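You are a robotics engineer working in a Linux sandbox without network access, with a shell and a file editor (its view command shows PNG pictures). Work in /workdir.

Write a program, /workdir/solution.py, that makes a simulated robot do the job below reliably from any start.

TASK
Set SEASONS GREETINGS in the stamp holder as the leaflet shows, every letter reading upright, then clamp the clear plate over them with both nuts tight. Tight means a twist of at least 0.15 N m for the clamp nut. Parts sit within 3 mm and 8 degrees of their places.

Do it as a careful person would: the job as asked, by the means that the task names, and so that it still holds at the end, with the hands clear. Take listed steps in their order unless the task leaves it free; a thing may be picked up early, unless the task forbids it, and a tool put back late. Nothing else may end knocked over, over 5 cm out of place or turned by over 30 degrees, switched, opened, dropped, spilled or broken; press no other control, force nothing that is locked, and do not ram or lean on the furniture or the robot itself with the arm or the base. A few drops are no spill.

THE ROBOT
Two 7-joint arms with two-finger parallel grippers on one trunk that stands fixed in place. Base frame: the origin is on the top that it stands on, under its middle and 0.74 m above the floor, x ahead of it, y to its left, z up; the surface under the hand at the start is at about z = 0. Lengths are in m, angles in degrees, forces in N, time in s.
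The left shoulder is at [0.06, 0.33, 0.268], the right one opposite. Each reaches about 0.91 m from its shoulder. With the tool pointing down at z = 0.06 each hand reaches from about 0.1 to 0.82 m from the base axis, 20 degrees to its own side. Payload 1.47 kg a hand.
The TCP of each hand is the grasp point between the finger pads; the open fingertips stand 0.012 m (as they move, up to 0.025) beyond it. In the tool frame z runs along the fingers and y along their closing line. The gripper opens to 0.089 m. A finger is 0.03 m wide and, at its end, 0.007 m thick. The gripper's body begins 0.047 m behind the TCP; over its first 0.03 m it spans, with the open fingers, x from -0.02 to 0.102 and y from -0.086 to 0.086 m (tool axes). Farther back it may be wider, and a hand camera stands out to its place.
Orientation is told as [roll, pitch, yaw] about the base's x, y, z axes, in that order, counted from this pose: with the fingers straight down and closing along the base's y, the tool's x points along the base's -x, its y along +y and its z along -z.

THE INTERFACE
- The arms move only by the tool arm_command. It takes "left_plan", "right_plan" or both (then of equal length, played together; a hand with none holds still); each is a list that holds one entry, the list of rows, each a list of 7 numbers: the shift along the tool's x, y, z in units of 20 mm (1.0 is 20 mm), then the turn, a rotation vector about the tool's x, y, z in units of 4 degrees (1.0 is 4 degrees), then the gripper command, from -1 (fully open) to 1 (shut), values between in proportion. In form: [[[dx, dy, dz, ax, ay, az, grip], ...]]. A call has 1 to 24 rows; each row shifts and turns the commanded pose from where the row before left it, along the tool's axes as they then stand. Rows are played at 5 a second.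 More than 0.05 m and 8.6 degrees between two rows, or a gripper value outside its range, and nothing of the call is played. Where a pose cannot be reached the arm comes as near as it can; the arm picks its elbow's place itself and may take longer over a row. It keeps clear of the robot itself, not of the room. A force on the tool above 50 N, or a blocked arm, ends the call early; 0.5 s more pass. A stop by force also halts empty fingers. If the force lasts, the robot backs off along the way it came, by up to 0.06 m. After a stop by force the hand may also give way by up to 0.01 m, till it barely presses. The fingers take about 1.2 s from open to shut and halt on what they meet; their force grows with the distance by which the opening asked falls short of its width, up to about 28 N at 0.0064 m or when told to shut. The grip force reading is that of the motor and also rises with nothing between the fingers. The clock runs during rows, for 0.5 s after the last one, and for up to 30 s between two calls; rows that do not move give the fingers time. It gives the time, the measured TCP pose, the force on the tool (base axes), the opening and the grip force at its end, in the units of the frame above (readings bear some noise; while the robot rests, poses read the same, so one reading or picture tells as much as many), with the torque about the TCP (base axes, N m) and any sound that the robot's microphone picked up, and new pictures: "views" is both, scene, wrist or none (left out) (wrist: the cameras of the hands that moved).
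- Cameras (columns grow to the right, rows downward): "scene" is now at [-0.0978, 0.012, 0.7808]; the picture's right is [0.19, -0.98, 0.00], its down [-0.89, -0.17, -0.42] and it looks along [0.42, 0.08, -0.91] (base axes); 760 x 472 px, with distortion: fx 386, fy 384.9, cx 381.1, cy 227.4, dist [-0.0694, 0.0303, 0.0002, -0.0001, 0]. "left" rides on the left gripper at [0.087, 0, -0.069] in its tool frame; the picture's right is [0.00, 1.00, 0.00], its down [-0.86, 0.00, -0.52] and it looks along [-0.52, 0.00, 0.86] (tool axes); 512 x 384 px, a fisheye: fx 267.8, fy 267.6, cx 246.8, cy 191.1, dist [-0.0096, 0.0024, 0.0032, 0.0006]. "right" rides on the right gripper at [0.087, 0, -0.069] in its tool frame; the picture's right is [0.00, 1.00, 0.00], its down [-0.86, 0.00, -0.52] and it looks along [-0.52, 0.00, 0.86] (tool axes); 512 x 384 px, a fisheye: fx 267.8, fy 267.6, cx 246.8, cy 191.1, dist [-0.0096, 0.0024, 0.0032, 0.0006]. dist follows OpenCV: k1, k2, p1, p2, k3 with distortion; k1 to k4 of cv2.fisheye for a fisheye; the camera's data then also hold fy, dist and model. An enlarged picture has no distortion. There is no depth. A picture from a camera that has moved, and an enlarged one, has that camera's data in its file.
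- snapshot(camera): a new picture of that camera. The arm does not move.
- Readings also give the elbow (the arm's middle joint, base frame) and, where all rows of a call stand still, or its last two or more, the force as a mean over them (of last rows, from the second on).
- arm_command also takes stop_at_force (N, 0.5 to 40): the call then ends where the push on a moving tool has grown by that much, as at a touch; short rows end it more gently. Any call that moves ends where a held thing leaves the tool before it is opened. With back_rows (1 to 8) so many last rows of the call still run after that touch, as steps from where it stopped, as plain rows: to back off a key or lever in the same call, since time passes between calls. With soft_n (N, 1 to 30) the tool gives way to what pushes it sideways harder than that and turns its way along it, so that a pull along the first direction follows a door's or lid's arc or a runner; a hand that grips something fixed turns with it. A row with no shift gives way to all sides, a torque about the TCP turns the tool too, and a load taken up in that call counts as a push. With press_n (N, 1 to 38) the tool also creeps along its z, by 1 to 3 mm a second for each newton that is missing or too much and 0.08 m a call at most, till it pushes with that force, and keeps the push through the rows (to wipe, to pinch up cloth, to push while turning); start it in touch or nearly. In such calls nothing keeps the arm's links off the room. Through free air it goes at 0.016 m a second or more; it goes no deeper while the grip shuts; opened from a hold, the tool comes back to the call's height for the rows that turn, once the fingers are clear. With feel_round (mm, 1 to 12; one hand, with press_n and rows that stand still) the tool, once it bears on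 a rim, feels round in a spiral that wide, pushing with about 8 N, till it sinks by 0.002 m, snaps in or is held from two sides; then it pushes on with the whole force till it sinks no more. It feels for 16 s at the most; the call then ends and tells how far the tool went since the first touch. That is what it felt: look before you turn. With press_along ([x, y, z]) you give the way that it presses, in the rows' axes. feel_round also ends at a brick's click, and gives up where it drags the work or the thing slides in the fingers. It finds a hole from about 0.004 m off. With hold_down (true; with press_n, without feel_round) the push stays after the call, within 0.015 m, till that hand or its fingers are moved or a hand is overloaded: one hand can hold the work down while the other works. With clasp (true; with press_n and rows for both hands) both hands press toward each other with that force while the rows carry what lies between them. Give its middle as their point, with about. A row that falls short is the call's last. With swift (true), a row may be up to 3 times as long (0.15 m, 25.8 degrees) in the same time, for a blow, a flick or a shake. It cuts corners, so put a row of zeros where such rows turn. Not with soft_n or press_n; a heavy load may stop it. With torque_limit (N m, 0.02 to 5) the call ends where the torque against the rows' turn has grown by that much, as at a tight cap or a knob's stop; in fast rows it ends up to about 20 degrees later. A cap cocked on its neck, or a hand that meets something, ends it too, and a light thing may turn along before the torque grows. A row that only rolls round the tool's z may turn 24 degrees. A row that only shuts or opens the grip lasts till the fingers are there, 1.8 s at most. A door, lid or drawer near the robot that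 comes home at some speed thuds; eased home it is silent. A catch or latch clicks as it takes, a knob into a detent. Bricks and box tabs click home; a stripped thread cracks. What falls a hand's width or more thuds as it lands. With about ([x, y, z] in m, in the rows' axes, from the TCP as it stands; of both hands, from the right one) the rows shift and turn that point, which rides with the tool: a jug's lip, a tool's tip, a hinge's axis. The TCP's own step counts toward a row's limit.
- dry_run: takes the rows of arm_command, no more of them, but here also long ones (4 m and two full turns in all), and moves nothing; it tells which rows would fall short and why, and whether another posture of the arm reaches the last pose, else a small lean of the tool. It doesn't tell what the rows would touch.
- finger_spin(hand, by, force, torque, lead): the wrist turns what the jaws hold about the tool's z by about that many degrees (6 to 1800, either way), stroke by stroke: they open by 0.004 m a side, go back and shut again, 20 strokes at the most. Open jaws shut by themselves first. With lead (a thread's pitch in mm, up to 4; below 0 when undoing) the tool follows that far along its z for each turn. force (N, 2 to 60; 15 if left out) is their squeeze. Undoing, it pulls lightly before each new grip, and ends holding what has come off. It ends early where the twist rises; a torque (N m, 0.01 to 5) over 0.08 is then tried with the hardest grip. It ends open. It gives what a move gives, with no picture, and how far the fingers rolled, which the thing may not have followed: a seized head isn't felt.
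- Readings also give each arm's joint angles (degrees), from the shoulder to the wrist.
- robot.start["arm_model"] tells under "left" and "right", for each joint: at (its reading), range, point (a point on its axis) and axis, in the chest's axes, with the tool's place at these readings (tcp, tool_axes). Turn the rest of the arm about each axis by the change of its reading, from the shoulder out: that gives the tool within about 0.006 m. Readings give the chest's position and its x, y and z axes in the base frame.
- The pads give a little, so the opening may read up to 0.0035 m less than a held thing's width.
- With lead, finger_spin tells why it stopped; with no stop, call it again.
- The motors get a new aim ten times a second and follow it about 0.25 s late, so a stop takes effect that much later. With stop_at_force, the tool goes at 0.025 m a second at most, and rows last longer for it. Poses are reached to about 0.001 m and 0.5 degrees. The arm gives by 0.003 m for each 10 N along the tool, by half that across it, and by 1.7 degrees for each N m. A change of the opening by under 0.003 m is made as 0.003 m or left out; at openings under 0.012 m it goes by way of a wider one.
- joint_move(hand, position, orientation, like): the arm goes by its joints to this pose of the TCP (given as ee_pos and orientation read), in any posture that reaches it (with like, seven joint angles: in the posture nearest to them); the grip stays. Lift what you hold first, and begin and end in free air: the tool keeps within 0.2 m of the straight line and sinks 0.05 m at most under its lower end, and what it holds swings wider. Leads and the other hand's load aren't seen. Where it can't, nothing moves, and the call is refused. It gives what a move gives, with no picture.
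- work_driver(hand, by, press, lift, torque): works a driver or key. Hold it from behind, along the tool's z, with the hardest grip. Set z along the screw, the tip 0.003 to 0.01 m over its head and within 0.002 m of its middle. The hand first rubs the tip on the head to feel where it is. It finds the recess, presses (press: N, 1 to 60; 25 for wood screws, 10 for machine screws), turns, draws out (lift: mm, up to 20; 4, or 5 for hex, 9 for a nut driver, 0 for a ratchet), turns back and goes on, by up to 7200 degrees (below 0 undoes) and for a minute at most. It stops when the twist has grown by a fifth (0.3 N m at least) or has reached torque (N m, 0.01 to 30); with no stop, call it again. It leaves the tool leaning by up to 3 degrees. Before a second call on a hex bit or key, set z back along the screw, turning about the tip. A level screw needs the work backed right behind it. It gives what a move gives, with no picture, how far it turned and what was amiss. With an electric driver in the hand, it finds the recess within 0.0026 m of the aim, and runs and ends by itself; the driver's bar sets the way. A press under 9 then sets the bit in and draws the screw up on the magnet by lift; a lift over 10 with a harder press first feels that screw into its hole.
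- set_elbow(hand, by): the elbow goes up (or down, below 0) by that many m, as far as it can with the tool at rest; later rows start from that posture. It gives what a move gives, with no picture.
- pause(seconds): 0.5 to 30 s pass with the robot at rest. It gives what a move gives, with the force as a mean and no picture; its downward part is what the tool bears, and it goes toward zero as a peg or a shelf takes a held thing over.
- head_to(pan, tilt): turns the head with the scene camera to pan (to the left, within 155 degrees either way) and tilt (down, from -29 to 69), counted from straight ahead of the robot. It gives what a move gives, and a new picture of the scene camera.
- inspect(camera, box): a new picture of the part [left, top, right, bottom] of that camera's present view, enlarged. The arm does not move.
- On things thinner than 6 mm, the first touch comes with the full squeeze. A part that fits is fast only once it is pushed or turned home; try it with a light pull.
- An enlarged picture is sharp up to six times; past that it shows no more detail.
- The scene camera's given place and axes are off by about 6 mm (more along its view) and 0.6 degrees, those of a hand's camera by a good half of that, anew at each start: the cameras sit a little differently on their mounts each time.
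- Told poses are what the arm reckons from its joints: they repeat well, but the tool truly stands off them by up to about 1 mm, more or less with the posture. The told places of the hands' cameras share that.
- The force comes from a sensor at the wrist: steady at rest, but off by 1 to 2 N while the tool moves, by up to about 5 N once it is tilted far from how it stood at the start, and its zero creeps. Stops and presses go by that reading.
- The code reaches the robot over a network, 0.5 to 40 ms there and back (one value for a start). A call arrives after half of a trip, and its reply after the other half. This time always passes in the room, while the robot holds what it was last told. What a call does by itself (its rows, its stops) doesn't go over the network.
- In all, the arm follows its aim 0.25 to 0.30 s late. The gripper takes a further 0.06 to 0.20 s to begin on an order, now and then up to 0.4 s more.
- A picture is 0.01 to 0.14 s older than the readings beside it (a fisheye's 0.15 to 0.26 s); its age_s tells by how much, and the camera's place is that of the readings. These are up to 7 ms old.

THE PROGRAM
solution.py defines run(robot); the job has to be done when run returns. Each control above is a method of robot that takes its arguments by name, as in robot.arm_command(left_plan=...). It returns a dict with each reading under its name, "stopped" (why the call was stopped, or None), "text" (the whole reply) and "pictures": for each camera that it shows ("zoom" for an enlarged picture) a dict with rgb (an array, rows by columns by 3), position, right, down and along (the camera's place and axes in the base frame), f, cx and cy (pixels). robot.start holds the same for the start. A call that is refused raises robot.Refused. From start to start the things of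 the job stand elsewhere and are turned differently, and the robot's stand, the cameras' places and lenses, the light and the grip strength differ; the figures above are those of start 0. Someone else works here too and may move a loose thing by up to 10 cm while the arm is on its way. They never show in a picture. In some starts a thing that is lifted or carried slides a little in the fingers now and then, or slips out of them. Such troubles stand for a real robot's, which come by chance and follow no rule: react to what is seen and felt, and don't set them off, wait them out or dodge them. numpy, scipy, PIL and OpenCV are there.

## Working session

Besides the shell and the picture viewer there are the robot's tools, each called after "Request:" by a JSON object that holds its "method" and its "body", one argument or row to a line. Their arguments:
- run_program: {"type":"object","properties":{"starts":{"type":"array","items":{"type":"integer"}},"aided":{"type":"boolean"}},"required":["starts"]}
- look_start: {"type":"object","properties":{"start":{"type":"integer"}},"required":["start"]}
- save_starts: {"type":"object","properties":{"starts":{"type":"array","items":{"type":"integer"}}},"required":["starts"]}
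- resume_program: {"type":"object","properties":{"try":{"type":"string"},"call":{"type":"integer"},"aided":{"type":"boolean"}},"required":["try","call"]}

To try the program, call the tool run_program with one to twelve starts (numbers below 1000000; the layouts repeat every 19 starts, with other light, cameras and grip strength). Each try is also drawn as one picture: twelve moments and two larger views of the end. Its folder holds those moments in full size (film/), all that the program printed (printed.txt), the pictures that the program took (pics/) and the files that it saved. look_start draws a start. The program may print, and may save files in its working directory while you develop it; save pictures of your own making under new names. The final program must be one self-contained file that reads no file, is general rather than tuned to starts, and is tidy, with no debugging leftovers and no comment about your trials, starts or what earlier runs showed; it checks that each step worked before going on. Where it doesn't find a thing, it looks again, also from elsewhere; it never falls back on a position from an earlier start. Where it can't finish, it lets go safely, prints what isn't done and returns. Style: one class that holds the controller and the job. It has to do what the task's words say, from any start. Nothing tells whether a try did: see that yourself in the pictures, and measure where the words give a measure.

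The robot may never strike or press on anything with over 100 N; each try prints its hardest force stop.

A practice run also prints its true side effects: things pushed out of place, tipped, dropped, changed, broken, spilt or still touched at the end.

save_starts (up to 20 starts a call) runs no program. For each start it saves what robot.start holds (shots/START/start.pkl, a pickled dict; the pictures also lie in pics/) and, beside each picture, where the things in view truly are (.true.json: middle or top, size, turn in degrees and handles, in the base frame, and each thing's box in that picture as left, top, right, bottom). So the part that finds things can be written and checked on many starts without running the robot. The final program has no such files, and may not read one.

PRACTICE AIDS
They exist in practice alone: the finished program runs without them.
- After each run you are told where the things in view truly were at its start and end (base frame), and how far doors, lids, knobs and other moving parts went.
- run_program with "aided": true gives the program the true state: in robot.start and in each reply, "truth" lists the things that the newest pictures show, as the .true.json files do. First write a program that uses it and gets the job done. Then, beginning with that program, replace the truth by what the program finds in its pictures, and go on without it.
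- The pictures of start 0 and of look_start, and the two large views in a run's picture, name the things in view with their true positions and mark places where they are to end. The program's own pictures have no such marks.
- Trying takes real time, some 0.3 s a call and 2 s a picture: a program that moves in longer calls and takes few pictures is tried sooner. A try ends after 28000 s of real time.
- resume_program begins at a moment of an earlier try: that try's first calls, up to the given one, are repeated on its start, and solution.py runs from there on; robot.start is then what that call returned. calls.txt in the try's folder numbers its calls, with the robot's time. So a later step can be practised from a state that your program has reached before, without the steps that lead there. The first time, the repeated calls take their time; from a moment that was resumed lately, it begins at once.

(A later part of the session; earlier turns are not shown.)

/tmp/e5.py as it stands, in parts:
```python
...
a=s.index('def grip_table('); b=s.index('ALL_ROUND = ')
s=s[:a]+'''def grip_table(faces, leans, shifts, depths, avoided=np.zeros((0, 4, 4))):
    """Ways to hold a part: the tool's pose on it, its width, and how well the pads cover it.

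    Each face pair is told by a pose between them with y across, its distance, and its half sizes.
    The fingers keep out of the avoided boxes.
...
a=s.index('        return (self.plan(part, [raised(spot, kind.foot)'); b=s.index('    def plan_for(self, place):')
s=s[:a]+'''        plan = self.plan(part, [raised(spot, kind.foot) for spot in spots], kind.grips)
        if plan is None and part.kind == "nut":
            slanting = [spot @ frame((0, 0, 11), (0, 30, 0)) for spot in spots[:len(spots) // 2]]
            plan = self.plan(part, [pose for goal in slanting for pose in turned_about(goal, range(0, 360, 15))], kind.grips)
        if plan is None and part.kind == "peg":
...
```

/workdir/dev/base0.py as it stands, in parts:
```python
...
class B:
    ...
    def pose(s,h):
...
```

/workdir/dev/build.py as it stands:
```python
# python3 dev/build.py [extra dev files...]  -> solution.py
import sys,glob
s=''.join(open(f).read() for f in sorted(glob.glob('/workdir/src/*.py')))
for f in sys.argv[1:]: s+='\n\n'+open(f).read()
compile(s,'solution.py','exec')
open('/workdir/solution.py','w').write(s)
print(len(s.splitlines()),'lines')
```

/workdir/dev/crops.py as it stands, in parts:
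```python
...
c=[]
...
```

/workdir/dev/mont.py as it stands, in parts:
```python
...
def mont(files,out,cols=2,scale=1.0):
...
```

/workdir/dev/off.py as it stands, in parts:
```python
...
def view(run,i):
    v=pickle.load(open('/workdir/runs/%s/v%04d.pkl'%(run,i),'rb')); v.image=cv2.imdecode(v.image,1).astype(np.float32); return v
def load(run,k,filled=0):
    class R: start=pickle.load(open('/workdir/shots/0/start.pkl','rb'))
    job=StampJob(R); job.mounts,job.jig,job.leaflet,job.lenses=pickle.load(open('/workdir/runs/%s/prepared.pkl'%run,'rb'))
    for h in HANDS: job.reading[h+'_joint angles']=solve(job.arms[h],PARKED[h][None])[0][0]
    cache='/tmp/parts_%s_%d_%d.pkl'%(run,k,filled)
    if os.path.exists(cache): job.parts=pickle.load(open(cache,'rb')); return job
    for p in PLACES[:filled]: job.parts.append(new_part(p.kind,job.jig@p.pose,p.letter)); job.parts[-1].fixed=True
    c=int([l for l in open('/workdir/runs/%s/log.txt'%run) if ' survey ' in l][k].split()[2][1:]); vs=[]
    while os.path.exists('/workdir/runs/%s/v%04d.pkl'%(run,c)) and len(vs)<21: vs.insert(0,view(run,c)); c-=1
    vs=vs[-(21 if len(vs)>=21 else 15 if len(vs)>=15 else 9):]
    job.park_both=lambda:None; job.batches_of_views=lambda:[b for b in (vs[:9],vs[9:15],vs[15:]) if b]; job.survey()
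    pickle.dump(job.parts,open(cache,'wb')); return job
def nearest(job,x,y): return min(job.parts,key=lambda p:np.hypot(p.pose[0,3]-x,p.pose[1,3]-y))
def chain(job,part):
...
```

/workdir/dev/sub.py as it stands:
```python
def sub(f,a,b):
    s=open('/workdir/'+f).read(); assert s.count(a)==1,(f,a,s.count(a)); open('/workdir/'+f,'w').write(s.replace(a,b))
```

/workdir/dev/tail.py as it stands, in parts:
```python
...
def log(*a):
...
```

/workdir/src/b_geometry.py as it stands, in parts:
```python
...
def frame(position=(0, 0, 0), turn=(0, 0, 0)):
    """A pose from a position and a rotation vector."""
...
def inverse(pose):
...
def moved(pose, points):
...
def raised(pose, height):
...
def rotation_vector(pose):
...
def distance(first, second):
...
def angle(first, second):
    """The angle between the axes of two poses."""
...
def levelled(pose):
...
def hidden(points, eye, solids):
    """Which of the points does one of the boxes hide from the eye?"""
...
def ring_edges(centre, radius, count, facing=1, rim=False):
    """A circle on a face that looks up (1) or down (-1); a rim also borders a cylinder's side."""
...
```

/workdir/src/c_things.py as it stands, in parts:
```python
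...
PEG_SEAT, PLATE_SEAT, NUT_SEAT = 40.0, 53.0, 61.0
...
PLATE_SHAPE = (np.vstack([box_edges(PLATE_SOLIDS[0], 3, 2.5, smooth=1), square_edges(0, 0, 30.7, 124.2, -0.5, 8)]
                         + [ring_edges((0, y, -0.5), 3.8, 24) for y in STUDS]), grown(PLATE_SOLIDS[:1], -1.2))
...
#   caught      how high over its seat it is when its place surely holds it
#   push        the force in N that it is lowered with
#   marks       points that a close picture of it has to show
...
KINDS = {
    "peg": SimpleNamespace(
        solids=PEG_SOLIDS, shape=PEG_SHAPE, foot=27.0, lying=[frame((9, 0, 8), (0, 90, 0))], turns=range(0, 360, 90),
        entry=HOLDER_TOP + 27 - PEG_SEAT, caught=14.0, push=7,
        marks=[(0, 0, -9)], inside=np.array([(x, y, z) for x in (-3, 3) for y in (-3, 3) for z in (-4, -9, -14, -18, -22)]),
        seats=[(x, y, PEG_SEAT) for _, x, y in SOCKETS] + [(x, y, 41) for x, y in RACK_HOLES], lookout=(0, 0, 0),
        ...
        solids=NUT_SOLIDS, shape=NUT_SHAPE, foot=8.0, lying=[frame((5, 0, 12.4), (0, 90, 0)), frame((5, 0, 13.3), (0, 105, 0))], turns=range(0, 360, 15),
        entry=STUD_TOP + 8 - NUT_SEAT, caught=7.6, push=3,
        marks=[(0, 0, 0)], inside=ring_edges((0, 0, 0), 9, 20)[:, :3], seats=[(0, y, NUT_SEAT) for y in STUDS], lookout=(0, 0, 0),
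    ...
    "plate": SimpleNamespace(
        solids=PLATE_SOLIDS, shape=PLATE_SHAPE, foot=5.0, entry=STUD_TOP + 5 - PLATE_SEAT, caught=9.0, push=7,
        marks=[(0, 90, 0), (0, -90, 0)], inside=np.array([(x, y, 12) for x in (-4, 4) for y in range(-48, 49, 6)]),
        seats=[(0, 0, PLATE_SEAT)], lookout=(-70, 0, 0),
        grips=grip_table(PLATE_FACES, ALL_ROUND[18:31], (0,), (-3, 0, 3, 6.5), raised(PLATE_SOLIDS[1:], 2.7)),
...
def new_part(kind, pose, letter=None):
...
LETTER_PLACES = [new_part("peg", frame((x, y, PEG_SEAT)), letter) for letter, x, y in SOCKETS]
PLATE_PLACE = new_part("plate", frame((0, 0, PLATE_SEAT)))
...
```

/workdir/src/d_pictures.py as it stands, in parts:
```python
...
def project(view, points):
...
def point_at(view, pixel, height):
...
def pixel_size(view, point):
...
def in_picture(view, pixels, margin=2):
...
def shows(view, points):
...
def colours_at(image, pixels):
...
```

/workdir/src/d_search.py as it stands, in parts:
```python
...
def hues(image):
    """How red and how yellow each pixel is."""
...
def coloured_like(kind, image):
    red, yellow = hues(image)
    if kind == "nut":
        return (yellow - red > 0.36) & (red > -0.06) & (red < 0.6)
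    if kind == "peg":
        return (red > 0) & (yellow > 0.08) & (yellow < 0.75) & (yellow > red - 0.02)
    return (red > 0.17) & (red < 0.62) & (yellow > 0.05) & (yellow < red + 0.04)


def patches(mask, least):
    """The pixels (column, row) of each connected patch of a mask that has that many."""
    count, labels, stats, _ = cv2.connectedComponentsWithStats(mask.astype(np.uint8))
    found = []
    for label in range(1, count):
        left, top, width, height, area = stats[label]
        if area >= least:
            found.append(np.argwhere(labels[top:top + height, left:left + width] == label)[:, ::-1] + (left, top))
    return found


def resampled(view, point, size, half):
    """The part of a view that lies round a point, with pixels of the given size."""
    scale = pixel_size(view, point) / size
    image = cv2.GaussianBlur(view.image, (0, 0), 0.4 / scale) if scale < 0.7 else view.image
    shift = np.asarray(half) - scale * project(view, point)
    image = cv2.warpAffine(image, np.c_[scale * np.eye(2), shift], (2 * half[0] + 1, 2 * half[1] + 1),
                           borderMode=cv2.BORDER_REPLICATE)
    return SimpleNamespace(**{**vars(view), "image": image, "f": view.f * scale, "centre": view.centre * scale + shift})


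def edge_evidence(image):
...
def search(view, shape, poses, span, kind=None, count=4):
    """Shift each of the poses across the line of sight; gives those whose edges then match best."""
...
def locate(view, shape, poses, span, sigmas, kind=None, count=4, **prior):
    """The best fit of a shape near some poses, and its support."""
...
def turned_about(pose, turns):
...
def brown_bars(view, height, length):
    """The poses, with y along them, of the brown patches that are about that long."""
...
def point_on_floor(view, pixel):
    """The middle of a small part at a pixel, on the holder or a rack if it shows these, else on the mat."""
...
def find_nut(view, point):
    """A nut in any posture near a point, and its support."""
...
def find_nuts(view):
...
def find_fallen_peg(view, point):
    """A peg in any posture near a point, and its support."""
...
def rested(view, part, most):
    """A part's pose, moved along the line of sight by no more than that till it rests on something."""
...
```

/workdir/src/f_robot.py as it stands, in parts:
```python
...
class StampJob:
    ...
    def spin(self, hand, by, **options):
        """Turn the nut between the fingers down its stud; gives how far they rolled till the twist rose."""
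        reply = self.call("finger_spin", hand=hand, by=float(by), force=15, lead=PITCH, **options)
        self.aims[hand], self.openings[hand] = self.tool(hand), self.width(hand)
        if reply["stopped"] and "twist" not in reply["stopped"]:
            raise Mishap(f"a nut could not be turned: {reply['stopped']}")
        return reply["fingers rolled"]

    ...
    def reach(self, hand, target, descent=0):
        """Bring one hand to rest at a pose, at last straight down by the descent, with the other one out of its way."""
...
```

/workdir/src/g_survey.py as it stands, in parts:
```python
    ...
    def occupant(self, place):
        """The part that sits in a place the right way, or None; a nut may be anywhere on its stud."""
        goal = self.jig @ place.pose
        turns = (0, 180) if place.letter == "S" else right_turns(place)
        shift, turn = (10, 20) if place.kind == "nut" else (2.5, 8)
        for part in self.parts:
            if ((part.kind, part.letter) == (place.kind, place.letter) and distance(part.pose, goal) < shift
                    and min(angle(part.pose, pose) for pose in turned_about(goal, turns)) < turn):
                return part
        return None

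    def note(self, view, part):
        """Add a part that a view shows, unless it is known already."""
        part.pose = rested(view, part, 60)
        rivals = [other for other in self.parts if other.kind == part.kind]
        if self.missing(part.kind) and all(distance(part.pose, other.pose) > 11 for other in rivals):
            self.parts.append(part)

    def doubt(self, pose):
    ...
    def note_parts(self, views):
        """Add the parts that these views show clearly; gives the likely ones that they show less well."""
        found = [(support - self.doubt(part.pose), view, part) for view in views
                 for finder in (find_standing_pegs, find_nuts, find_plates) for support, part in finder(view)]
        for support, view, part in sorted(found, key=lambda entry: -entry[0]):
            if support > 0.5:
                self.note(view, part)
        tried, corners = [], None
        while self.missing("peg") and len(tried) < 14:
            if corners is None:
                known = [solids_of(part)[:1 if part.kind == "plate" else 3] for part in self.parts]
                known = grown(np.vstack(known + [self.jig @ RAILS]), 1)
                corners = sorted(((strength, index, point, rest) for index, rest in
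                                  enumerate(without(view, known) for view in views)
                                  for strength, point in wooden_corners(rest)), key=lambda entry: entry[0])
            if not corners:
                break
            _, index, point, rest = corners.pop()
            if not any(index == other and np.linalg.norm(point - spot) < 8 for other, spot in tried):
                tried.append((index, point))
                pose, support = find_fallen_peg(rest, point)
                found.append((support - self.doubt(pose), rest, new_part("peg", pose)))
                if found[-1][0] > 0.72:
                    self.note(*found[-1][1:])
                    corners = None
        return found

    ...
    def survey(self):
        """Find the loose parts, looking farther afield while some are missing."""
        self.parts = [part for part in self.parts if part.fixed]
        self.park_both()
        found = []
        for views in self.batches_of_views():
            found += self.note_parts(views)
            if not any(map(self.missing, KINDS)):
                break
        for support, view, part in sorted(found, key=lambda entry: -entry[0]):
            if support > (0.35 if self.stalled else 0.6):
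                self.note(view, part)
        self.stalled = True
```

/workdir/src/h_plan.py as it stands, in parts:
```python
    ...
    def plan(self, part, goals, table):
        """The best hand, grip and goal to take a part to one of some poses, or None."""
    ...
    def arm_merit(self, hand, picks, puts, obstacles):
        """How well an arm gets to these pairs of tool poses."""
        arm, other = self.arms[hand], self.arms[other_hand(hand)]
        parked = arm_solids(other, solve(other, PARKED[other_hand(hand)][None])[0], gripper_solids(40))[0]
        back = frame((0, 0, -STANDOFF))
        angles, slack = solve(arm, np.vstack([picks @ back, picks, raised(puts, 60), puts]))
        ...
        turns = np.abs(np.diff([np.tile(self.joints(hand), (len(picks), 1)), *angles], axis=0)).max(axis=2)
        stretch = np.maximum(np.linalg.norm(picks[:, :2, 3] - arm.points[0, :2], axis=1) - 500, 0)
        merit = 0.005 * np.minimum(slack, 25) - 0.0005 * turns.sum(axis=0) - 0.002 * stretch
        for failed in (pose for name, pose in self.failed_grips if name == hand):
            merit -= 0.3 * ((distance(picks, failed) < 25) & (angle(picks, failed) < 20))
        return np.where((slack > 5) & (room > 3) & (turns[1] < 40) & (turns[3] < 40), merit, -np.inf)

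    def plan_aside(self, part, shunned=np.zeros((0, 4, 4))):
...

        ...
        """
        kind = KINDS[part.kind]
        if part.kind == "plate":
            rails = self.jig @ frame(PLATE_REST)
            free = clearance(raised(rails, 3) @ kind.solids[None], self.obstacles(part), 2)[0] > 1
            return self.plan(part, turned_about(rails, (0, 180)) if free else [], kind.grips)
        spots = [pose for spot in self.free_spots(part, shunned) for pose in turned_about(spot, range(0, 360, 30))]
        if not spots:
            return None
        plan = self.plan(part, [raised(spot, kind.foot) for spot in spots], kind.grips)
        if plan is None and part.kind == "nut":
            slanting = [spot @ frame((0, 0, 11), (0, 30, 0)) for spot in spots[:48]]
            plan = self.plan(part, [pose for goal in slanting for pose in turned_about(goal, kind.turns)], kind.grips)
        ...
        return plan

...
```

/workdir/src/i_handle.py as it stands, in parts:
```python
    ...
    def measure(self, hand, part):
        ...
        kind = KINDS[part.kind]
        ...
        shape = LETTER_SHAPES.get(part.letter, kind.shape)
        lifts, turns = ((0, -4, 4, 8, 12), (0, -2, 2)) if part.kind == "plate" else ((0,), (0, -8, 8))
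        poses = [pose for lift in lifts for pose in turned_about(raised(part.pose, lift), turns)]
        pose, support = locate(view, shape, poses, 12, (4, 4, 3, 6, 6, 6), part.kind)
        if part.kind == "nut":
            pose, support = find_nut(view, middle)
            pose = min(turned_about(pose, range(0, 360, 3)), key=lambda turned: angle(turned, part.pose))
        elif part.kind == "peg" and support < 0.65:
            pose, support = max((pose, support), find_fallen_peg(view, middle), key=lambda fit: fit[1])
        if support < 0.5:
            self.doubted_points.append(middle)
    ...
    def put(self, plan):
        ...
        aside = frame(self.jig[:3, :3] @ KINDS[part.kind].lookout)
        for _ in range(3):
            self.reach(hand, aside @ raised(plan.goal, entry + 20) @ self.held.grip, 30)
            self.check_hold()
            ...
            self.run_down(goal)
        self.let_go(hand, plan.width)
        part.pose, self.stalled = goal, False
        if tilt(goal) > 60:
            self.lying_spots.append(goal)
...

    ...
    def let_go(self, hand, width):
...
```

View /workdir/scratch/a.png

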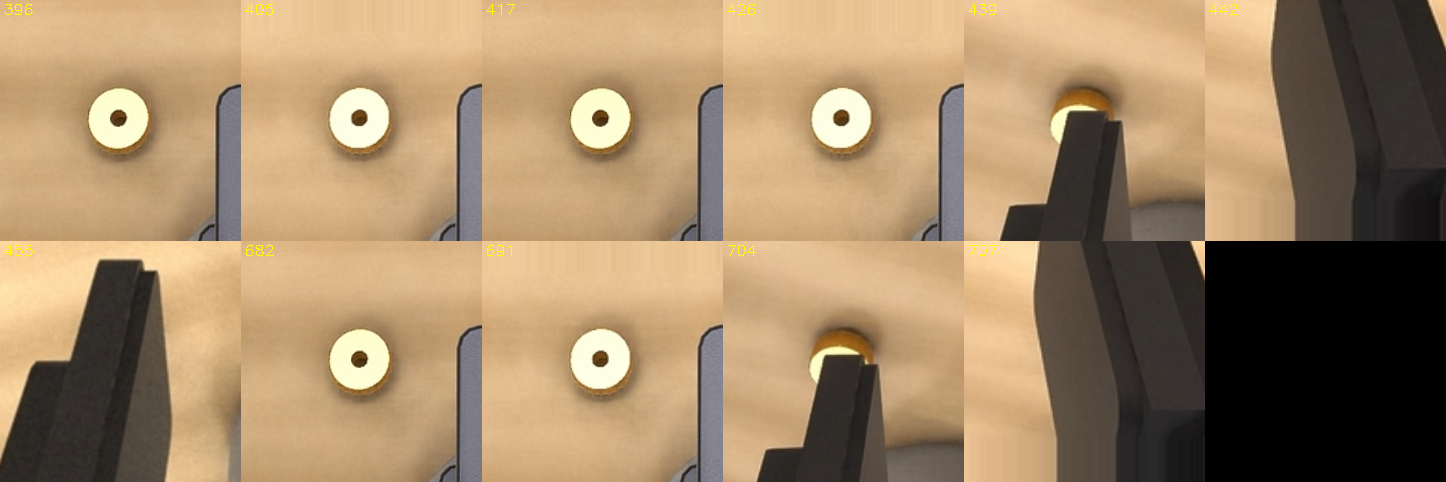

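```bash
cd /workdir; python3 - <<'E'
exec(open('/workdir/dev/off.py').read())
from dev.mont import mont
ims=[]
for run,pts in (('034_start64',[(83.4,67.4,13)]),('033_start45',[(83.4,67.4,13)]),('031_start26',[(83.4,67.4,13)]),('030_start7',[(83.4,67.4,13)]),('033_start52',[(90,-53,13),(56,96,13)]),('034_start71',[(90,-53,13),(56,96,13)]),('031_start33',[(90,-53,13),(56,96,13)])):
  for pt in np.array(pts,float):
    k=0
    for f in sorted(glob.glob('runs/%s/v*.pkl'%run))[10:40]:
        v=view(run,int(f[-8:-4]))
        if v.camera=='scene' and pixel_size(v,pt)<0.7 and in_picture(v,project(v,pt),30):
            ring=moved(frame(pt),ring_edges((0,0,0),8,12)[:,:3]); c=colours_at(v.image,project(v,ring))
            bg=colours_at(v.image,project(v,moved(frame(pt),ring_edges((0,0,0),25,12)[:,:3])))
            print(run,f[-8:-4],np.median(c,0),np.median(bg,0),v.image.reshape(-1,3).max(0),[round(s,2) for s,p in find_nuts(v)])
            im=np.ascontiguousarray(resampled(v,pt,0.4,(80,80)).image).astype(np.uint8); ims.append(im); break
mont(ims[:12],'/workdir/scratch/a.png',10)
E
```

```text
034_start64 0036 [254.4 254.4 210.7] [198.2 163.9 120. ] [255. 255. 227.] []
033_start45 0036 [240.4 234.2 189.4] [177.6 143.  110.6] [255. 245. 206.] []
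031_start26 0036 [253.4 253.3 229.2] [214.4 172.9 127.1] [255. 255. 238.] []
030_start7 0036 [241.1 248.1 183.7] [180.  152.2 114.2] [255. 254. 201.] []
033_start52 0036 [234.1 229.5 165.8] [206.4 163.4 115.4] [255. 250. 233.] []
033_start52 0036 [235.9 230.4 187.8] [206.1 162.7 115.8] [255. 250. 233.] []
034_start71 0036 [253.9 253.6 158.3] [200.3 170.3 125.5] [255. 255. 247.] [0.83]
034_start71 0036 [254.  254.1 180.8] [191.2 162.6 120.1] [255. 255. 247.] [0.83]
031_start33 0036 [254.3 254.5 155.1] [208.4 173.9 121.9] [255. 255. 244.] [0.88]
031_start33 0036 [254.5 254.8 180. ] [213.8 177.1 126.8] [255. 255. 244.] [0.88]
```

```bash
cd /workdir; python3 - <<'E'
exec(open('/workdir/dev/off.py').read())
for run in sorted(glob.glob('runs/03[0134]_*')):
    run=run[5:]; out=[]
    L=[l for l in open('runs/%s/log.txt'%run) if ' survey ' in l]
    if not L: continue
    nuts=[np.array(m,float) for m in re.findall(r'nut\((-?\d+),(-?\d+)',L[0])]
    for i in range(34,45):
        if not os.path.exists('runs/%s/v%04d.pkl'%(run,i)): continue
        v=view(run,i)
        if v.camera!='scene' or pixel_size(v,np.array([300,0,0]))>0.8: continue
        red,yellow=hues(v.image); glare=(red<0.08)&(yellow>0.06)&(v.image[...,1]>200)
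        for px in patches(glare|coloured_like('nut',v.image),150):
            m=point_at(v,px.mean(0),15); a=len(px)*pixel_size(v,m)**2
            if 120<a and not any(np.linalg.norm(m[:2]-n)<15 for n in nuts) and not hidden(m[None],v.pose[:3,3],v.blockers)[0]: out.append(round(a))
    print(run,len(nuts),sorted(out))
E
```

```text
030_start10 1 [127, 151, 155, 162, 167, 168, 173, 177, 177, 181, 183, 184, 192, 199, 200, 273, 303, 506, 603, 1255, 1370, 1404, 2652]
030_start15 2 [136, 141, 143, 152, 163, 166, 171, 172, 172, 187, 188, 194, 194, 198, 290, 309, 309, 345, 395, 561, 721, 763, 811, 1366, 1368, 1416, 1443, 1641]
030_start18 2 [141, 143, 145, 153, 155, 162, 164, 178, 207, 208, 230, 234, 241, 260, 296, 415, 859, 860, 953, 1092, 1226]
030_start5 2 [125, 140, 142, 147, 150, 155, 158, 158, 162, 163, 164, 167, 181, 182, 184, 199, 244, 302, 461, 504, 541]
030_start7 1 [133, 137, 146, 151, 155, 160, 162, 162, 165, 166, 168, 170, 172, 179, 184, 184, 186, 189, 218, 426, 433]
031_start21 2 [121, 121, 123, 128, 134, 141, 144, 146, 148, 154, 172, 173, 174, 184, 187, 188, 197, 278, 363, 480, 658, 1040, 1166, 1309]
031_start26 1 [123, 124, 159, 166, 167, 168, 169, 170, 174, 178, 179, 180, 185, 196, 196, 198, 212, 394, 611, 862, 966, 1344]
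031_start27 2 []
031_start29 1 [126, 131, 137, 207]
031_start32 2 [122, 130, 143, 147, 148, 169, 170, 173, 174, 176, 212, 290, 467, 794, 1289, 3380, 6942]
031_start33 2 [126, 160, 161, 163, 167, 177, 178, 187, 189, 195, 197, 199, 211, 221, 317, 339, 387, 663, 998, 1022, 1086, 1130, 1251, 1288, 1912, 1915, 2275, 3935, 21384]
031_start36 2 [121, 122, 126, 127, 127, 130, 138, 140, 180, 1584]
033_start40 2 [135, 139, 141, 160, 163, 163, 175, 192, 272, 355, 372, 459, 923, 3038]
033_start44 2 [134, 185, 541, 753]
033_start45 1 [361]
033_start46 2 [140, 148, 149, 151, 154, 159, 168, 171, 173, 175, 180, 181, 202]
033_start52 0 [123, 130, 157, 158, 161, 168, 176, 183, 269, 324, 342, 357, 381, 521, 607, 964]
033_start55 2 []
034_start58 2 [143, 145, 149, 151, 158, 163, 165, 185, 309, 551]
034_start59 2 [153, 203, 296, 343, 1012, 3480, 6322, 13014]
034_start60 2 [134, 148, 162, 164, 165, 172, 173, 180, 184, 207]
034_start63 2 [1223, 2276, 3672, 12327, 20067]
034_start64 1 [127, 129, 147, 151, 151, 160, 160, 161, 169, 169, 169, 170, 170, 173, 176, 177, 183, 186, 187, 189, 189, 207, 218, 328, 373, 409, 424]
034_start65 2 [133, 139, 145, 152, 153, 156, 162, 167, 171, 176, 180, 182, 251, 642, 820, 1494]
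034_start71 2 [132, 148, 171, 191, 192, 197, 198, 200, 287, 319, 493, 598]
034_start74 2 [148, 153, 161, 164, 164, 169, 169, 170, 172, 174, 175, 178, 181, 187, 199, 208, 233, 297, 612, 892, 990, 1593, 1763, 2263]
```

```bash
cd /workdir; awk '$1>1040' runs/034_start58/log.txt | grep "spin\|stopped\|MISHAP" | cut -c1-250; echo; grep -h "stopped finger_spin" runs/034*/log.txt | cut -d' ' -f4- | sed 's/.*finger_spin//; s/\[\[.*//' | sort | uniq -c;  grep -B12 "nut is not where" runs/034_start65/log.txt | grep -v glide | cut -c1-170
```

```text
1045.9  1500 c546 spin left 180 {'torque': 0.26} rolled 180.0 tool [389.7 169.9  81.9] [175.8 -38.2  -0.2] T [0.17, 0.17, 0.0] F [1.3, -1.2, 0.3]
1067.3  1544 c557 spin left 180 {'torque': 0.26} rolled 180.0 tool [389.3 -50.4  82.3] [ 81.3 160.6  -0.2] T [0.14, 0.15, -0.01] F [1.2, -1.1, 0.3]
1103.8  1606 c568   stopped finger_spin it turns too hard, or the strokes slip, at about 0.23 N m [[0.8, -0.8, 0.2], [0.8, 0.6, 0.7]]
1103.8  1606 c568   text fingers rolled: 120.0 | strokes: 3 | stopped: it turns too hard, or the strokes slip, at about 0.23 N m
1103.8  1606 c568 MISHAP in spin a nut could not be turned: it turns too hard, or the strokes slip, at about 0.23 N m
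1124.9  1644 c587   stopped arm_command stopped in row 2 (left hand): the torque grew by the amount asked; the commanded pose is now the measured one [[0.9, -1.2, 0.9], [1.0, 1.0, 0.9]]
1136.8  1667 c588   stopped finger_spin the twist at the wrist rose to the torque asked for [[1.1, -1.1, 0.5], [1.1, 0.8, 0.7]]
1136.8  1667 c588   text fingers rolled: 1.0 | strokes: 2 | stopped: the twist at the wrist rose to the torque asked for
1136.8  1667 c588 spin left 180 {'torque': 0.26} rolled 1.0 tool [389.5 170.1  82. ] [-179.2   16.9    0. ] T [0.15, 0.14, 0.0] F [1.1, -1.1, 0.5]
1151.9  1691 c598   stopped arm_command stopped in row 5 (left hand): the torque grew by the amount asked; the commanded pose is now the measured one [[1.4, -0.5, 0.5], [1.2, 1.1, 0.9]]
1166.3  1729 c599   stopped finger_spin the twist at the wrist rose to the torque asked for [[0.9, -1.2, 0.8], [1.0, 0.9, 0.7]]
1166.3  1729 c599   text fingers rolled: 35.0 | strokes: 2 | stopped: the twist at the wrist rose to the torque asked for
1166.3  1729 c599 spin left 180 {'torque': 0.26} rolled 35.0 tool [389.4 -49.7  82.1] [153.8 -93.4   0.1] T [0.17, 0.1, 0.0] F [0.9, -1.2, 0.8]

      1  it turns too hard, or the strokes slip, at about 0.23 N m 
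     18  the twist at the wrist rose to the torque asked for 
 654.2   857 c395     locate v395 sup 0.55 [389.85 170.05  64.57] [179.6   0.    0.4]
 654.2   857 c395     locate v395 sup 0.89 [389.81 170.    64.51] [   0.3   -1.5 -174.1]
 654.2   857 c395     fit v395 sup 0.89 [389.85 170.08  64.59] [-0.  -0.  14.7]
 654.2   857 c395 measure nut None [389.85 170.08  64.59] [-0.  -0.  14.7] tilt 0 
 654.2   858 c395 plan nut ('right', None, [294.0, 336.0, 18.0], 'tilt 0/0', [0.0, -0.0, 21.5], 'FINAL')
 658.0   860 c397   travel left [300. 380. 440.] [-11. -39.  -1. 115.  -0. 104. -11.]
 663.3   866 c400   travel right [294. 336.  85.] [70. 60.  1. 48. -0. 72. 71.]
 664.2   867 c402     locate v402 sup 0.20 [301.92 323.67  13.31] [-1.3  3.   8.1]
 664.2   867 c402     locate v402 sup 0.22 [302.66 327.84  14.1 ] [-0.   0.1 -0. ]
 664.2   867 c402     locate v402 sup 0.14 [299.92 326.6   14.22] [180.   -0.    0.1]
 664.2   868 c402     locate v402 sup 0.40 [302.36 325.45  12.06] [86.5  1.3  0.2]
 664.2   868 c402 MISHAP in measure a nut is not where it was seen
```

```bash
cd /workdir; python3 - <<'E'
exec(open('dev/sub.py').read())
sub('src/d_search.py','''    if kind == "nut":
        return (yellow - red > 0.36) & (red > -0.06) & (red < 0.6)
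''','''    if kind == "glare":
        return (red < 0.08) & (yellow > 0.06) & (image[..., 1] > 200)
    if kind == "nut":
        return (yellow - red > 0.36) & (red > -0.06) & (red < 0.6)
''')
sub('src/d_search.py','''    found = []
    for pixels in patches(coloured_like("nut", view.image), 150):
        middle = point_on_floor(view, pixels.mean(axis=0))
        size = pixel_size(view, middle)
        if 120 < len(pixels) * size ** 2 < 900 and in_picture(view, pixels, 1).all():
            pose, support = find_nut(view, middle)
            found.append((support, new_part("nut", pose)))
    return found


def find_plates(view):
    found = []
    for guess in brown_bars(view, 28, 110):
        pose, support = locate(view, PLATE_SHAPE, turned_about(raised(guess, 12), (0, -3, 3)), 12,
                               (6, 6, 4, 2, 2, 5), "plate", count=2)
        found.append((support, new_part("plate", pose)))
    return found
''','''    """Nuts show as patches of brass or, where the light glances off them, as larger pale ones."""
    brass, found = coloured_like("nut", view.image), []
    for mask, least in ((brass, 120), (brass | coloured_like("glare", view.image), 300)):
        for pixels in patches(mask, 150):
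            middle = point_on_floor(view, pixels.mean(axis=0))
            if least < len(pixels) * pixel_size(view, middle) ** 2 < 900 and in_picture(view, pixels, 1).all():
                pose, support = find_nut(view, middle)
                found.append((support, new_part("nut", pose)))
    return found


def find_plate(view, guess):
    """The plate near a pose, level or propped up on something, and its support."""
    handle = frame((0, 0, 20))
    level = levelled(guess @ handle)
    poses = [raised(level @ frame(turn=(pitch, 0, yaw)) @ frame(turn=(0, roll, 0)) @ inverse(handle), lift)
             for roll in range(-30, 31, 6) for pitch in (0, -4, 4, -8, 8) for yaw in (0, -2, 2)
             for lift in (0, -4, 4, 8, 12)]
    return locate(view, PLATE_SHAPE, [guess] + poses, 12, (4, 4, 3, 4, 4, 4), "plate", count=8)


def find_plates(view):
    fits = [find_plate(view, raised(guess, 12)) for guess in brown_bars(view, 30, 110)]
    return [(support, new_part("plate", pose)) for pose, support in fits]
''')
sub('src/i_handle.py','''        lifts, turns = ((0, -4, 4, 8, 12), (0, -2, 2)) if part.kind == "plate" else ((0,), (0, -8, 8))
        poses = [pose for lift in lifts for pose in turned_about(raised(part.pose, lift), turns)]
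        pose, support = locate(view, shape, poses, 12, (4, 4, 3, 6, 6, 6), part.kind)
        if part.kind == "nut":
            pose, support = find_nut(view, middle)
            pose = min(turned_about(pose, range(0, 360, 3)), key=lambda turned: angle(turned, part.pose))
        elif part.kind == "peg" and support < 0.65:
            pose, support = max((pose, support), find_fallen_peg(view, middle), key=lambda fit: fit[1])
''','''        if part.kind == "plate":
            pose, support = find_plate(view, part.pose)
        elif part.kind == "nut":
            pose, support = find_nut(view, middle)
            pose = min(turned_about(pose, range(0, 360, 3)), key=lambda turned: angle(turned, part.pose))
        else:
            pose, support = locate(view, shape, turned_about(part.pose, (0, -8, 8)), 12, (4, 4, 3, 6, 6, 6), "peg")
            if support < 0.65:
                pose, support = max((pose, support), find_fallen_peg(view, middle), key=lambda fit: fit[1])
''')
sub('src/g_survey.py','''            if support > (0.35 if self.stalled else 0.6):''','''            if support + self.doubt(part.pose) > 0.35 if self.stalled else support > 0.6:''')
sub('src/f_robot.py','''and "twist" not in reply["stopped"]:''','''and not any(word in reply["stopped"] for word in ("twist", "too hard")):''')
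sub('src/h_plan.py','''        stretch = np.maximum(np.linalg.norm(picks[:, :2, 3] - arm.points[0, :2], axis=1) - 500, 0)
''','''        ends = np.array([picks, puts])
        stretch = np.maximum(np.linalg.norm(ends[..., :2, 3] - arm.points[0, :2], axis=-1) - 500, 0).sum(axis=0)
''')
sub('src/h_plan.py','''            merit -= 0.3 * ((distance(picks, failed) < 25) & (angle(picks, failed) < 20))''',
'''            merit -= 0.3 * ((distance(ends, failed) < 25) & (angle(ends, failed) < 20)).any(axis=0)''')
sub('src/i_handle.py','''        for _ in range(3):
            self.reach(hand, aside''','''        self.failed_grips.append((hand, plan.goal @ plan.grip))
        for _ in range(3):
            self.reach(hand, aside''')
sub('src/i_handle.py','''        self.let_go(hand, plan.width)
        part.pose, self.stalled''','''        self.let_go(hand, plan.width)
        self.failed_grips.pop()
        part.pose, self.stalled''')
E
python3 dev/build.py dev/tail.py
cat > /tmp/p2.py <<'E'
exec(open('/workdir/dev/off.py').read())
for run in sorted(glob.glob('/workdir/runs/03[0134]_*')):
    run=run.split('/')[-1]; L=open('/workdir/runs/%s/log.txt'%run).read().split('\n')
    S=[l for l in L if ' survey ' in l]
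    if not S: continue
    best=(0,None); t=time.time(); nuts=[]
    for i in range(34,45):
        if not os.path.exists('/workdir/runs/%s/v%04d.pkl'%(run,i)): continue
        v=view(run,i)
        if v.camera!='scene' or pixel_size(v,np.array([300,0,0]))>0.8: continue
        for s,p in find_plates(v):
            if s>best[0]: best=(s,p.pose,rested(v,p,60))
        if run[-2:] in ('64','45','52','26','59','32'): nuts+=['%.2f(%.0f,%.0f)'%(s,*p.pose[:2,3]) for s,p in find_nuts(v) if s>0.3]
    f=lambda p:'%s %s'%(p[:3,3],rotation_vector(inverse(levelled(p))@p)[:2])
    print(run,'%.2f'%best[0],f(best[1]),'%.0f'%best[2][2,3],'%.0fs'%(time.time()-t),' '.join(nuts),flush=True)
    for k,l in enumerate(L):
        if 'plan plate (' in l:
            m=[x for x in L[k:k+8] if ' locate ' in x]
            if m:
                i=int(re.search(r' v(\d+)',m[0])[1]); p,s=find_plate(view(run,i),best[2]); print('      hand %.2f'%s,f(p),'was',m[0].split('sup')[1][:5])
            break
E
python3 /tmp/p2.py
```

```text
1839 lines
030_start10 0.80 [200.4 123.5   9. ] [ 1.2 -5.9] 11 3s 
      hand 0.66 [200.3 125.   11.7] [ 1.1 -5.8] was  0.68
030_start15 0.73 [213.2  59.6  11.9] [0.9 1.2] 7 3s 
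      hand 0.66 [213.3  58.8  14.1] [ 4.1 -0.1] was  0.65
030_start18 0.74 [203.5  19.7  13.1] [ 2.5 -8.6] 15 1s 
      hand 0.68 [203.6  20.5  13.4] [ 3.3 -1.2] was  0.68
030_start5 0.77 [133.7 141.8  12.5] [-6.2 -6.3] 22 2s 
      hand 0.00 [143.8 149.8  16.2] [-6.2 -6.3] was  0.88
030_start7 0.81 [230.2  12.7  22.1] [0.3 0.1] 16 2s 
031_start21 0.80 [186.7  94.4   4. ] [-0.6 -3. ] 8 3s 
031_start26 0.82 [230.1  10.1  22.3] [0.3 0.2] 16 6s 0.91(168,-252) 0.91(168,-252) 0.84(82,68)
      hand 0.70 [229.6  10.5  21.1] [-0.5  0. ] was  0.43Traceback (most recent call last):
  File "/tmp/p2.py", line 15, in <module>
    print(run,'%.2f'%best[0],f(best[1]),'%.0f'%best[2][2,3],'%.0fs'%(time.time()-t),' '.join(nuts),flush=True)
                             ~^^^^^^^^^
  File "/tmp/p2.py", line 14, in <lambda>
    f=lambda p:'%s %s'%(p[:3,3],rotation_vector(inverse(levelled(p))@p)[:2])
                        ~^^^^^^
TypeError: 'NoneType' object is not subscriptable
```

```bash
cd /workdir; python3 - <<'E'
exec(open('dev/sub.py').read())
sub('src/g_survey.py','''        part.pose = rested(view, part, 60)
''','''        if part.kind != "plate":
            part.pose = rested(view, part, 60)
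''')
sub('src/c_things.py','seats=[(0, 0, PLATE_SEAT)], lookout=(-70, 0, 0),','lookout=(-70, 0, 0),')
E
python3 dev/build.py dev/tail.py
cat > /tmp/p2.py <<'E'
exec(open('/workdir/dev/off.py').read())
f=lambda p:'%s %s'%(p[:3,3],rotation_vector(inverse(levelled(p))@p)[:2])
for run in sorted(glob.glob('/workdir/runs/03[0134]_*')):
    run=run.split('/')[-1]; L=open('/workdir/runs/%s/log.txt'%run).read().split('\n')
    S=[int(l.split()[2][1:]) for l in L if ' survey ' in l]
    if not S: continue
    out=run
    for c in sorted({S[0],S[-1]}):
        best=(0,np.eye(4)); seat=0
        for i in range(c-21,c+1):
            if not os.path.exists('/workdir/runs/%s/v%04d.pkl'%(run,i)): continue
            v=view(run,i)
            if v.camera!='scene' or pixel_size(v,np.array([300,0,0]))>0.8 or not len(v.blockers): continue
            if c==S[0]:
              for s,p in find_plates(v):
                if s>best[0]: best=(s,p.pose)
            g=v.jig@PLATE_PLACE.pose
            if shows(v,g[None,:3,3])[0]: seat=max(seat,find_plate(v,g)[1])
        if c==S[0]: b=best; out+=' %.2f %s'%(best[0],f(best[1]))
        out+=' seat %.2f'%seat
    for k,l in enumerate(L):
        if 'plan plate (' in l:
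            m=[x for x in L[k:k+8] if ' locate ' in x]
            if m:
                i=int(re.search(r' v(\d+)',m[0])[1]); p,s=find_plate(view(run,i),b[1]); out+=' | hand %.2f %s was%s'%(s,f(p),m[0].split('sup')[1][:5])
            break
    print(out,flush=True)
E
python3 /tmp/p2.py
```

```text
1840 lines
030_start10 0.80 [200.4 123.5   9. ] [ 1.2 -5.9] seat 0.54 seat 0.80 | hand 0.66 [200.3 125.1  11.8] [ 1.2 -5.7] was 0.68
030_start15 0.73 [213.2  59.6  11.9] [0.9 1.2] seat 0.51 seat 0.50 | hand 0.66 [213.3  58.8  14.1] [ 4.1 -0.1] was 0.65
030_start18 0.74 [203.5  19.7  13.1] [ 2.5 -8.6] seat 0.52 seat 0.52 | hand 0.68 [203.6  20.5  13.4] [ 3.3 -1.2] was 0.68
030_start5 0.77 [133.7 141.8  12.5] [-6.2 -6.3] seat 0.51 seat 0.56 | hand 0.00 [146.5 151.5   6.9] [-6.2 -6.3] was 0.88
030_start7 0.81 [230.2  12.7  22.1] [0.3 0.1] seat 0.43 seat 0.50
031_start21 0.80 [186.7  94.4   4. ] [-0.6 -3. ] seat 0.57 seat 0.56
031_start26 0.82 [230.1  10.1  22.3] [0.3 0.2] seat 0.54 seat 0.67 | hand 0.71 [229.6  10.5  21.1] [-0.5  0. ] was 0.43
031_start27 0.83 [205.2 151.1  11.3] [-1.2 -4.1] seat 0.55 seat 0.57
031_start29 0.85 [199.4 121.9  10.3] [ 0.2 -6.7] seat 0.59 seat 0.00 | hand 0.79 [198.6 121.2  11.4] [ 1.3 -6. ] was 0.83
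031_start32 0.71 [278.5  60.   20. ] [0.7 3.1] seat 0.51 seat 0.55 | hand 0.89 [279.8  60.4  22.3] [-0.4 -0.8] was 0.86
031_start33 0.81 [181.1 -40.3  17.9] [0.1 2.6] seat 0.55 seat 0.53
031_start36 0.84 [189.   70.6  14. ] [-3.4 -0.3] seat 0.62 seat 0.61
033_start40 0.75 [186.5  94.5   3.1] [-0.7 -3.9] seat 0.53 seat 0.50
033_start44 0.80 [ 188.2 -174.    10.1] [ 0.1 -0.4] seat 0.59 seat 0.00
033_start45 0.88 [230.4  10.2  21.4] [0.5 0.3] seat 0.52 seat 0.00
033_start46 0.83 [201.6 152.2  13.9] [ 1.8 -4.3] seat 0.60 seat 0.54
033_start52 0.80 [181.1 -40.2  17.5] [-0.1  2.6] seat 0.62 seat 0.00
033_start55 0.77 [183.7  69.6  13.7] [-2.3 -0.3] seat 0.54 seat 0.55
034_start58 0.76 [282.   60.5  16.6] [-0.3  2.9] seat 0.58 seat 0.66 | hand 0.87 [280.   59.6  22.2] [-0.1  0.1] was 0.89
034_start59 0.82 [182.9  94.   13.5] [ 1.3 -0.2] seat 0.64 | hand 0.82 [186.   93.7   5.2] [-0.1 -0.8] was 0.83
034_start60 0.86 [229.3  67.9  12. ] [ -1.  -17.6] seat 0.62 seat 0.00 | hand 0.88 [228.6  67.5  15.1] [ -0.2 -17.9] was 0.46
034_start63 0.76 [ 188.8 -174.6    9. ] [ 0.2 -0.4] seat 0.52 seat 0.54 | hand 0.79 [ 190.1 -175.3    6. ] [-0.2 -0.1] was 0.82
034_start64 0.80 [231.4   9.5  19.1] [-0.1  0.8] seat 0.51 seat 0.00 | hand 0.83 [229.5   9.2  21.8] [-0.2  0.1] was 0.84
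034_start65 0.87 [202.6 151.1  10.5] [ 0. -4.] seat 0.56 seat 0.62 | hand 0.82 [202.3 151.9  12. ] [ 2.7 -4.5] was 0.82
034_start71 0.75 [181.4 -40.   17.6] [-0.1  2.5] seat 0.56 | hand 0.73 [179.9 -39.9  22.6] [-0.2  0.6] was 0.77
034_start74 0.81 [183.8  69.4  15.2] [-2.6 -0.2] seat 0.62 seat 0.57 | hand 0.64 [184.3  69.3  14.1] [-4.1 -0.7] was 0.61
```

```bash
cd /workdir; python3 - <<'E'
exec(open('dev/sub.py').read())
sub('src/g_survey.py','''        for support, view, part in sorted(found, key=lambda entry: -entry[0]):
            if support + self.doubt''','''        if all(map(self.occupant, LETTER_PLACES)):
            # The head camera can't tell the plate from the holder under it: a hand has to look there.
            on_holder = raised(self.jig @ PLATE_PLACE.pose, 4)
            found.append((0.45 - self.doubt(on_holder), None, new_part("plate", on_holder)))
        for support, view, part in sorted(found, key=lambda entry: -entry[0]):
            if support + self.doubt''')
E
python3 dev/build.py dev/tail.py
cat > /tmp/p3.py <<'E'
exec(open('/workdir/dev/off.py').read())
f=lambda p:'%s %s'%(p[:3,3],rotation_vector(p))
for run in sorted(glob.glob('/workdir/runs/03[0134]_*')):
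    run=run.split('/')[-1]; L=open('/workdir/runs/%s/log.txt'%run).read().split('\n')
    for k,l in enumerate(L):
        if 'measure plate' in l and float(re.findall(r'-?\d+\.?\d*',l.split('None')[1])[2])>45:
            i=int(re.search(r' v(\d+)',L[k-1])[1]); v=view(run,i); g=v.jig@PLATE_PLACE.pose
            p,s=find_plate(v,g); p2,s2=find_plate(v,raised(g,4))
            print(run,'%.2f'%s,f(inverse(g)@p),'%.2f'%s2,f(inverse(g)@p2),'was',L[k-1].split('sup')[1][:5])
E
python3 /tmp/p3.py
```

```text
1844 lines
030_start10 0.65 [0.1 1.7 0.8] [0.1 0.  0.2] 0.64 [0.1 1.7 1. ] [ 0.1 -0.2  0.2] was  0.66
030_start15 0.74 [-0.3 -0.7 -0.5] [-1.1 -0.2 -0.2] 0.73 [-0.3 -0.7 -0.5] [-1.1 -0.1 -0.2] was  0.72
030_start18 0.64 [0.5 1.5 1.1] [ 0.3 -0.3  0.4] 0.63 [0.6 1.4 1.1] [ 0.4 -0.5  0.4] was  0.57
030_start5 0.64 [ 0.9  0.2 -1.7] [-0.8 -0.6 -0.2] 0.60 [ 0.6 -0.1  3.3] [ 2.6 -0.7 -0.1] was  0.58
031_start26 0.71 [-0.8  0.9 -0. ] [-0.  -0.8  0.1] 0.71 [-0.8  0.9 -0. ] [-0.1 -0.8  0.1] was  0.71
031_start29 0.78 [0.9 0.  0.9] [ 0.2 -0.9  0.2] 0.78 [0.9 0.  0.9] [ 0.2 -0.9  0.2] was  0.75
031_start32 0.81 [0.6 1.4 0.3] [-0.3  0.3 -0. ] 0.81 [0.6 1.4 0.4] [-0.3  0.3 -0.1] was  0.78
034_start58 0.77 [0.5 0.1 0.4] [0.1 0.2 0.2] 0.78 [0.5 0.1 0.4] [0.1 0.1 0.2] was  0.75
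034_start59 0.80 [0.8 0.4 0.5] [ 0.1  0.2 -0.1] 0.81 [0.8 0.4 0.5] [ 0.   0.2 -0.1] was  0.78
034_start63 0.79 [-1.2 -0.7 -0.1] [-1.  -0.4 -0.1] 0.79 [-1.2 -0.7 -0.1] [-1.  -0.4 -0.1] was  0.80
034_start64 0.74 [-1.6 -0.4  0.4] [ 0.1 -0.   0. ] 0.74 [-1.6 -0.4  0.4] [ 0.1 -0.   0. ] was  0.74
034_start65 0.63 [0.1 1.5 1.2] [ 0.2 -0.6  0.2] 0.63 [0.1 1.5 1.2] [ 0.2 -0.6  0.2] was  0.65
034_start71 0.68 [ 0.8 -0.5 -0.3] [-0.9 -0.5  0. ] 0.65 [ 0.8 -0.5 -0.2] [-0.7 -0.6 -0. ] was  0.63
034_start71 0.66 [ 0.8 -0.3  0.1] [-0.8 -0.4  0. ] 0.66 [ 0.9 -0.7 -0.6] [-1.8 -0.7 -0.1] was  0.51
034_start74 0.70 [ 1.1 -0.6  0.4] [0.3 0.  0. ] 0.70 [ 1.1 -0.6  0.5] [0.3 0.  0. ] was  0.80
```

```bash
cd /workdir; python3 - <<'E'
exec(open('dev/sub.py').read())
sub('src/g_survey.py','''shift, turn = (10, 20) if place.kind == "nut" else (2.5, 8)''','''shift, turn = KINDS[place.kind].leeway''')
sub('src/g_survey.py','raised(self.jig @ PLATE_PLACE.pose, 4)','raised(self.jig @ PLATE_PLACE.pose, 5)')
sub('src/c_things.py','caught=14.0, push=7,','caught=14.0, leeway=(2.5, 8), push=7,')
sub('src/c_things.py','caught=7.6, push=3,','caught=7.6, leeway=(10, 20), push=3,')
sub('src/c_things.py','caught=9.0, push=7,','caught=9.0, leeway=(3.5, 8), push=7,')
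sub('src/c_things.py','''#   push        the''','''#   leeway      the shift and turn within which it counts as being in its place
#   push        the''')
E
python3 dev/build.py dev/tail.py; rm -f /tmp/parts_*
export OMP_NUM_THREADS=1; (python3 dev/kin.py 034_start60 034_start64 034_start59 > /tmp/k1.txt 2>&1 &) ; python3 dev/kin.py 034_start58 034_start71 034_start74 2>&1 | grep -v FINAL; sleep 20; grep -v FINAL /tmp/k1.txt
```

```text
1845 lines
034_start58 layout 1 {} OK 22s swings 79
     l aside peg[558, 360, 8] t90 0/0->[377, 253, 35] t90
     l aside peg[377, 253, 35] t90 38/52->[475, 105, 37] t0
     r aside peg[570, -188, 8] t90 8/8->[435, -193, 35] t90
     r aside peg[435, -193, 35] t90 45/45->[427, -189, 54] t0
034_start71 layout 14 {} OK 39s swings 83
     l aside peg[457, 207, 8] t90 0/0->[336, 214, 35] t90
     l aside peg[336, 214, 35] t90 45/45->[375, -65, 37] t0
     r aside peg[453, 269, 8] t89 52/38->[328, -241, 54] t0
     l aside nut[91, -53, 8] t0 22/23->[155, -55, 18] t0
     l aside nut[56, 96, 8] t0 38/37->[328, 161, 35] t0
034_start74 layout 17 {} OK 34s swings 83
     r aside E[282, 356, 37] t0 7/7->[285, 95, 37] t0
     l aside peg[592, 239, 8] t90 36/37->[423, 269, 35] t90
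     l aside peg[423, 269, 35] t90 45/45->[285, -75, 37] t0
     r aside nut[219, 302, 11] t24 2/23->[373, -141, 35] t0
034_start60 layout 3 {} FAIL the right hand has no free way 22s swings 75
     l aside peg[265, 424, 8] t90 38/52->[428, 261, 54] t0
     l aside nut[220, -148, 10] t27 6/22->[255, -125, 18] t0
     r aside nut[218, 330, 13] t86 4/53->[305, 45, 21] t30
     NOWAY right [212. 337. 106.]->[293.  52.  92.] held
034_start64 layout 7 {} OK 28s swings 73
     r aside peg[486, -23, 20] t53 37/0->[435, -34, 18] t90
     r aside peg[435, -34, 18] t90 22/67->[377, -191, 54] t0
     r aside nut[83, 68, 8] t0 15/15->[205, 45, 18] t0
     l aside nut[169, -253, 11] t25 14/37->[205, -25, 18] t0
034_start59 layout 2 {} FAIL no nut can be taken 54s swings 70
     r aside peg[528, 82, 12] t83 31/6->[280, 77, 18] t90
     l aside peg[280, 77, 18] t90 38/52->[475, 75, 37] t0
     l aside peg[472, 268, 18] t89 52/38->[475, 75, 37] t0
```

```bash
cd /workdir; grep -h "nut" runs/034_start59/log.txt | grep "survey\|plan\|measure" | sed 's/survey.*nut(2/survey nut(2/' | cut -c1-170 | head; cat > /tmp/o4.py <<'E'
exec(open('/workdir/dev/off.py').read())
job=load('034_start59',0,0)
job.parts=[p for p in job.parts if p.kind!='peg']
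n=nearest(job,216,-201); print(n.pose, inverse(job.jig)@n.pose)
chain(job,n)
job=load('034_start60',0,0)
job.parts=[p for p in job.parts if p.kind!='peg']
n=nearest(job,218,330); print(n.pose, inverse(job.jig)@n.pose)
chain(job,n)
E
python3 /tmp/o4.py; python3 dev/crops.py 034_start59 216 -201 12; cp scratch/a.png scratch/b.png;  python3 dev/crops.py 034_start60 218 330 12; python3 -c "
import cv2,numpy as np
cv2.imwrite('scratch/a.png',np.vstack([cv2.imread('scratch/b.png'),cv2.imread('scratch/a.png')]))"
```

```text
  47.8    83 c43 survey nut(216,-201,13 t90) nut(171,-120,8) S(500,-216,37) plate(186,94,6) peg(522,98,12 t94) peg(472,268,18 t89)
 572.8   688 c381 plan nut ('left', None, [171.0, -120.0, 8.0], 'tilt 0/0', [0.0, -0.0, 21.5], 'FINAL')
 579.9   697 c386 measure nut None [ 170.53 -119.95    8.1 ] [-0.  -0.   0.1] tilt 0 
 579.9   698 c386 plan nut ('left', None, [171.0, -120.0, 8.0], 'tilt 0/0', [0.0, -0.0, 21.5], 'FINAL')
 712.2   900 c400 measure nut None [389.88  69.81  61.17] [-0.   0.  75.5] tilt 0 
 712.2   910 c400 plan nut ('right', None, [216.0, -201.0, 13.0], 'tilt 20/60', [-8.0, -0.0, 23.5], ('aside', [285.0, -165.0, 21.0], 30))
 730.3   924 c405 measure nut None [ 216.42 -200.69   12.36] [ 69.8 -68.5 -68.5] tilt 90 
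 730.3   929 c405 plan nut ('right', None, [216.0, -201.0, 12.0], 'tilt 15/60', [-8.0, -0.0, 23.5], ('aside', [285.0, -165.0, 21.0], 30))
 751.1   952 c418 measure nut None [ 285.22 -171.44   18.05] [ -0.   0. 165.] tilt 0 
 751.1   953 c418 plan nut ('left', None, [285.0, -171.0, 18.0], 'tilt 0/0', [0.0, 0.0, 21.5], 'FINAL')
[[   0.9    0.3    0.2  219. ]
 [   0.4   -0.9   -0.3 -202.3]
 [   0.1    0.4   -0.9    9.5]
 [   0.     0.     0.     1. ]] [[   0.9    0.3    0.2 -170.9]
 [   0.4   -0.9   -0.3 -162.4]
 [   0.1    0.4   -0.9    9.5]
 [   0.     0.     0.     1. ]]
nut None [ 219.  -202.3    9.5] t158: NONE 25s
[[ -0.8   0.   -0.7 218.3]
 [ -0.7  -0.1   0.8 329.6]
 [ -0.    1.    0.1  12.7]
 [  0.    0.    0.    1. ]] [[  -0.8    0.    -0.7 -172. ]
 [  -0.7   -0.1    0.8  269.2]
 [  -0.     1.     0.1   12.7]
 [   0.     0.     0.     1. ]]
nut None [218.3 329.6  12.7] t86: r w24 4/52 [305.  95.] t30 2s
```

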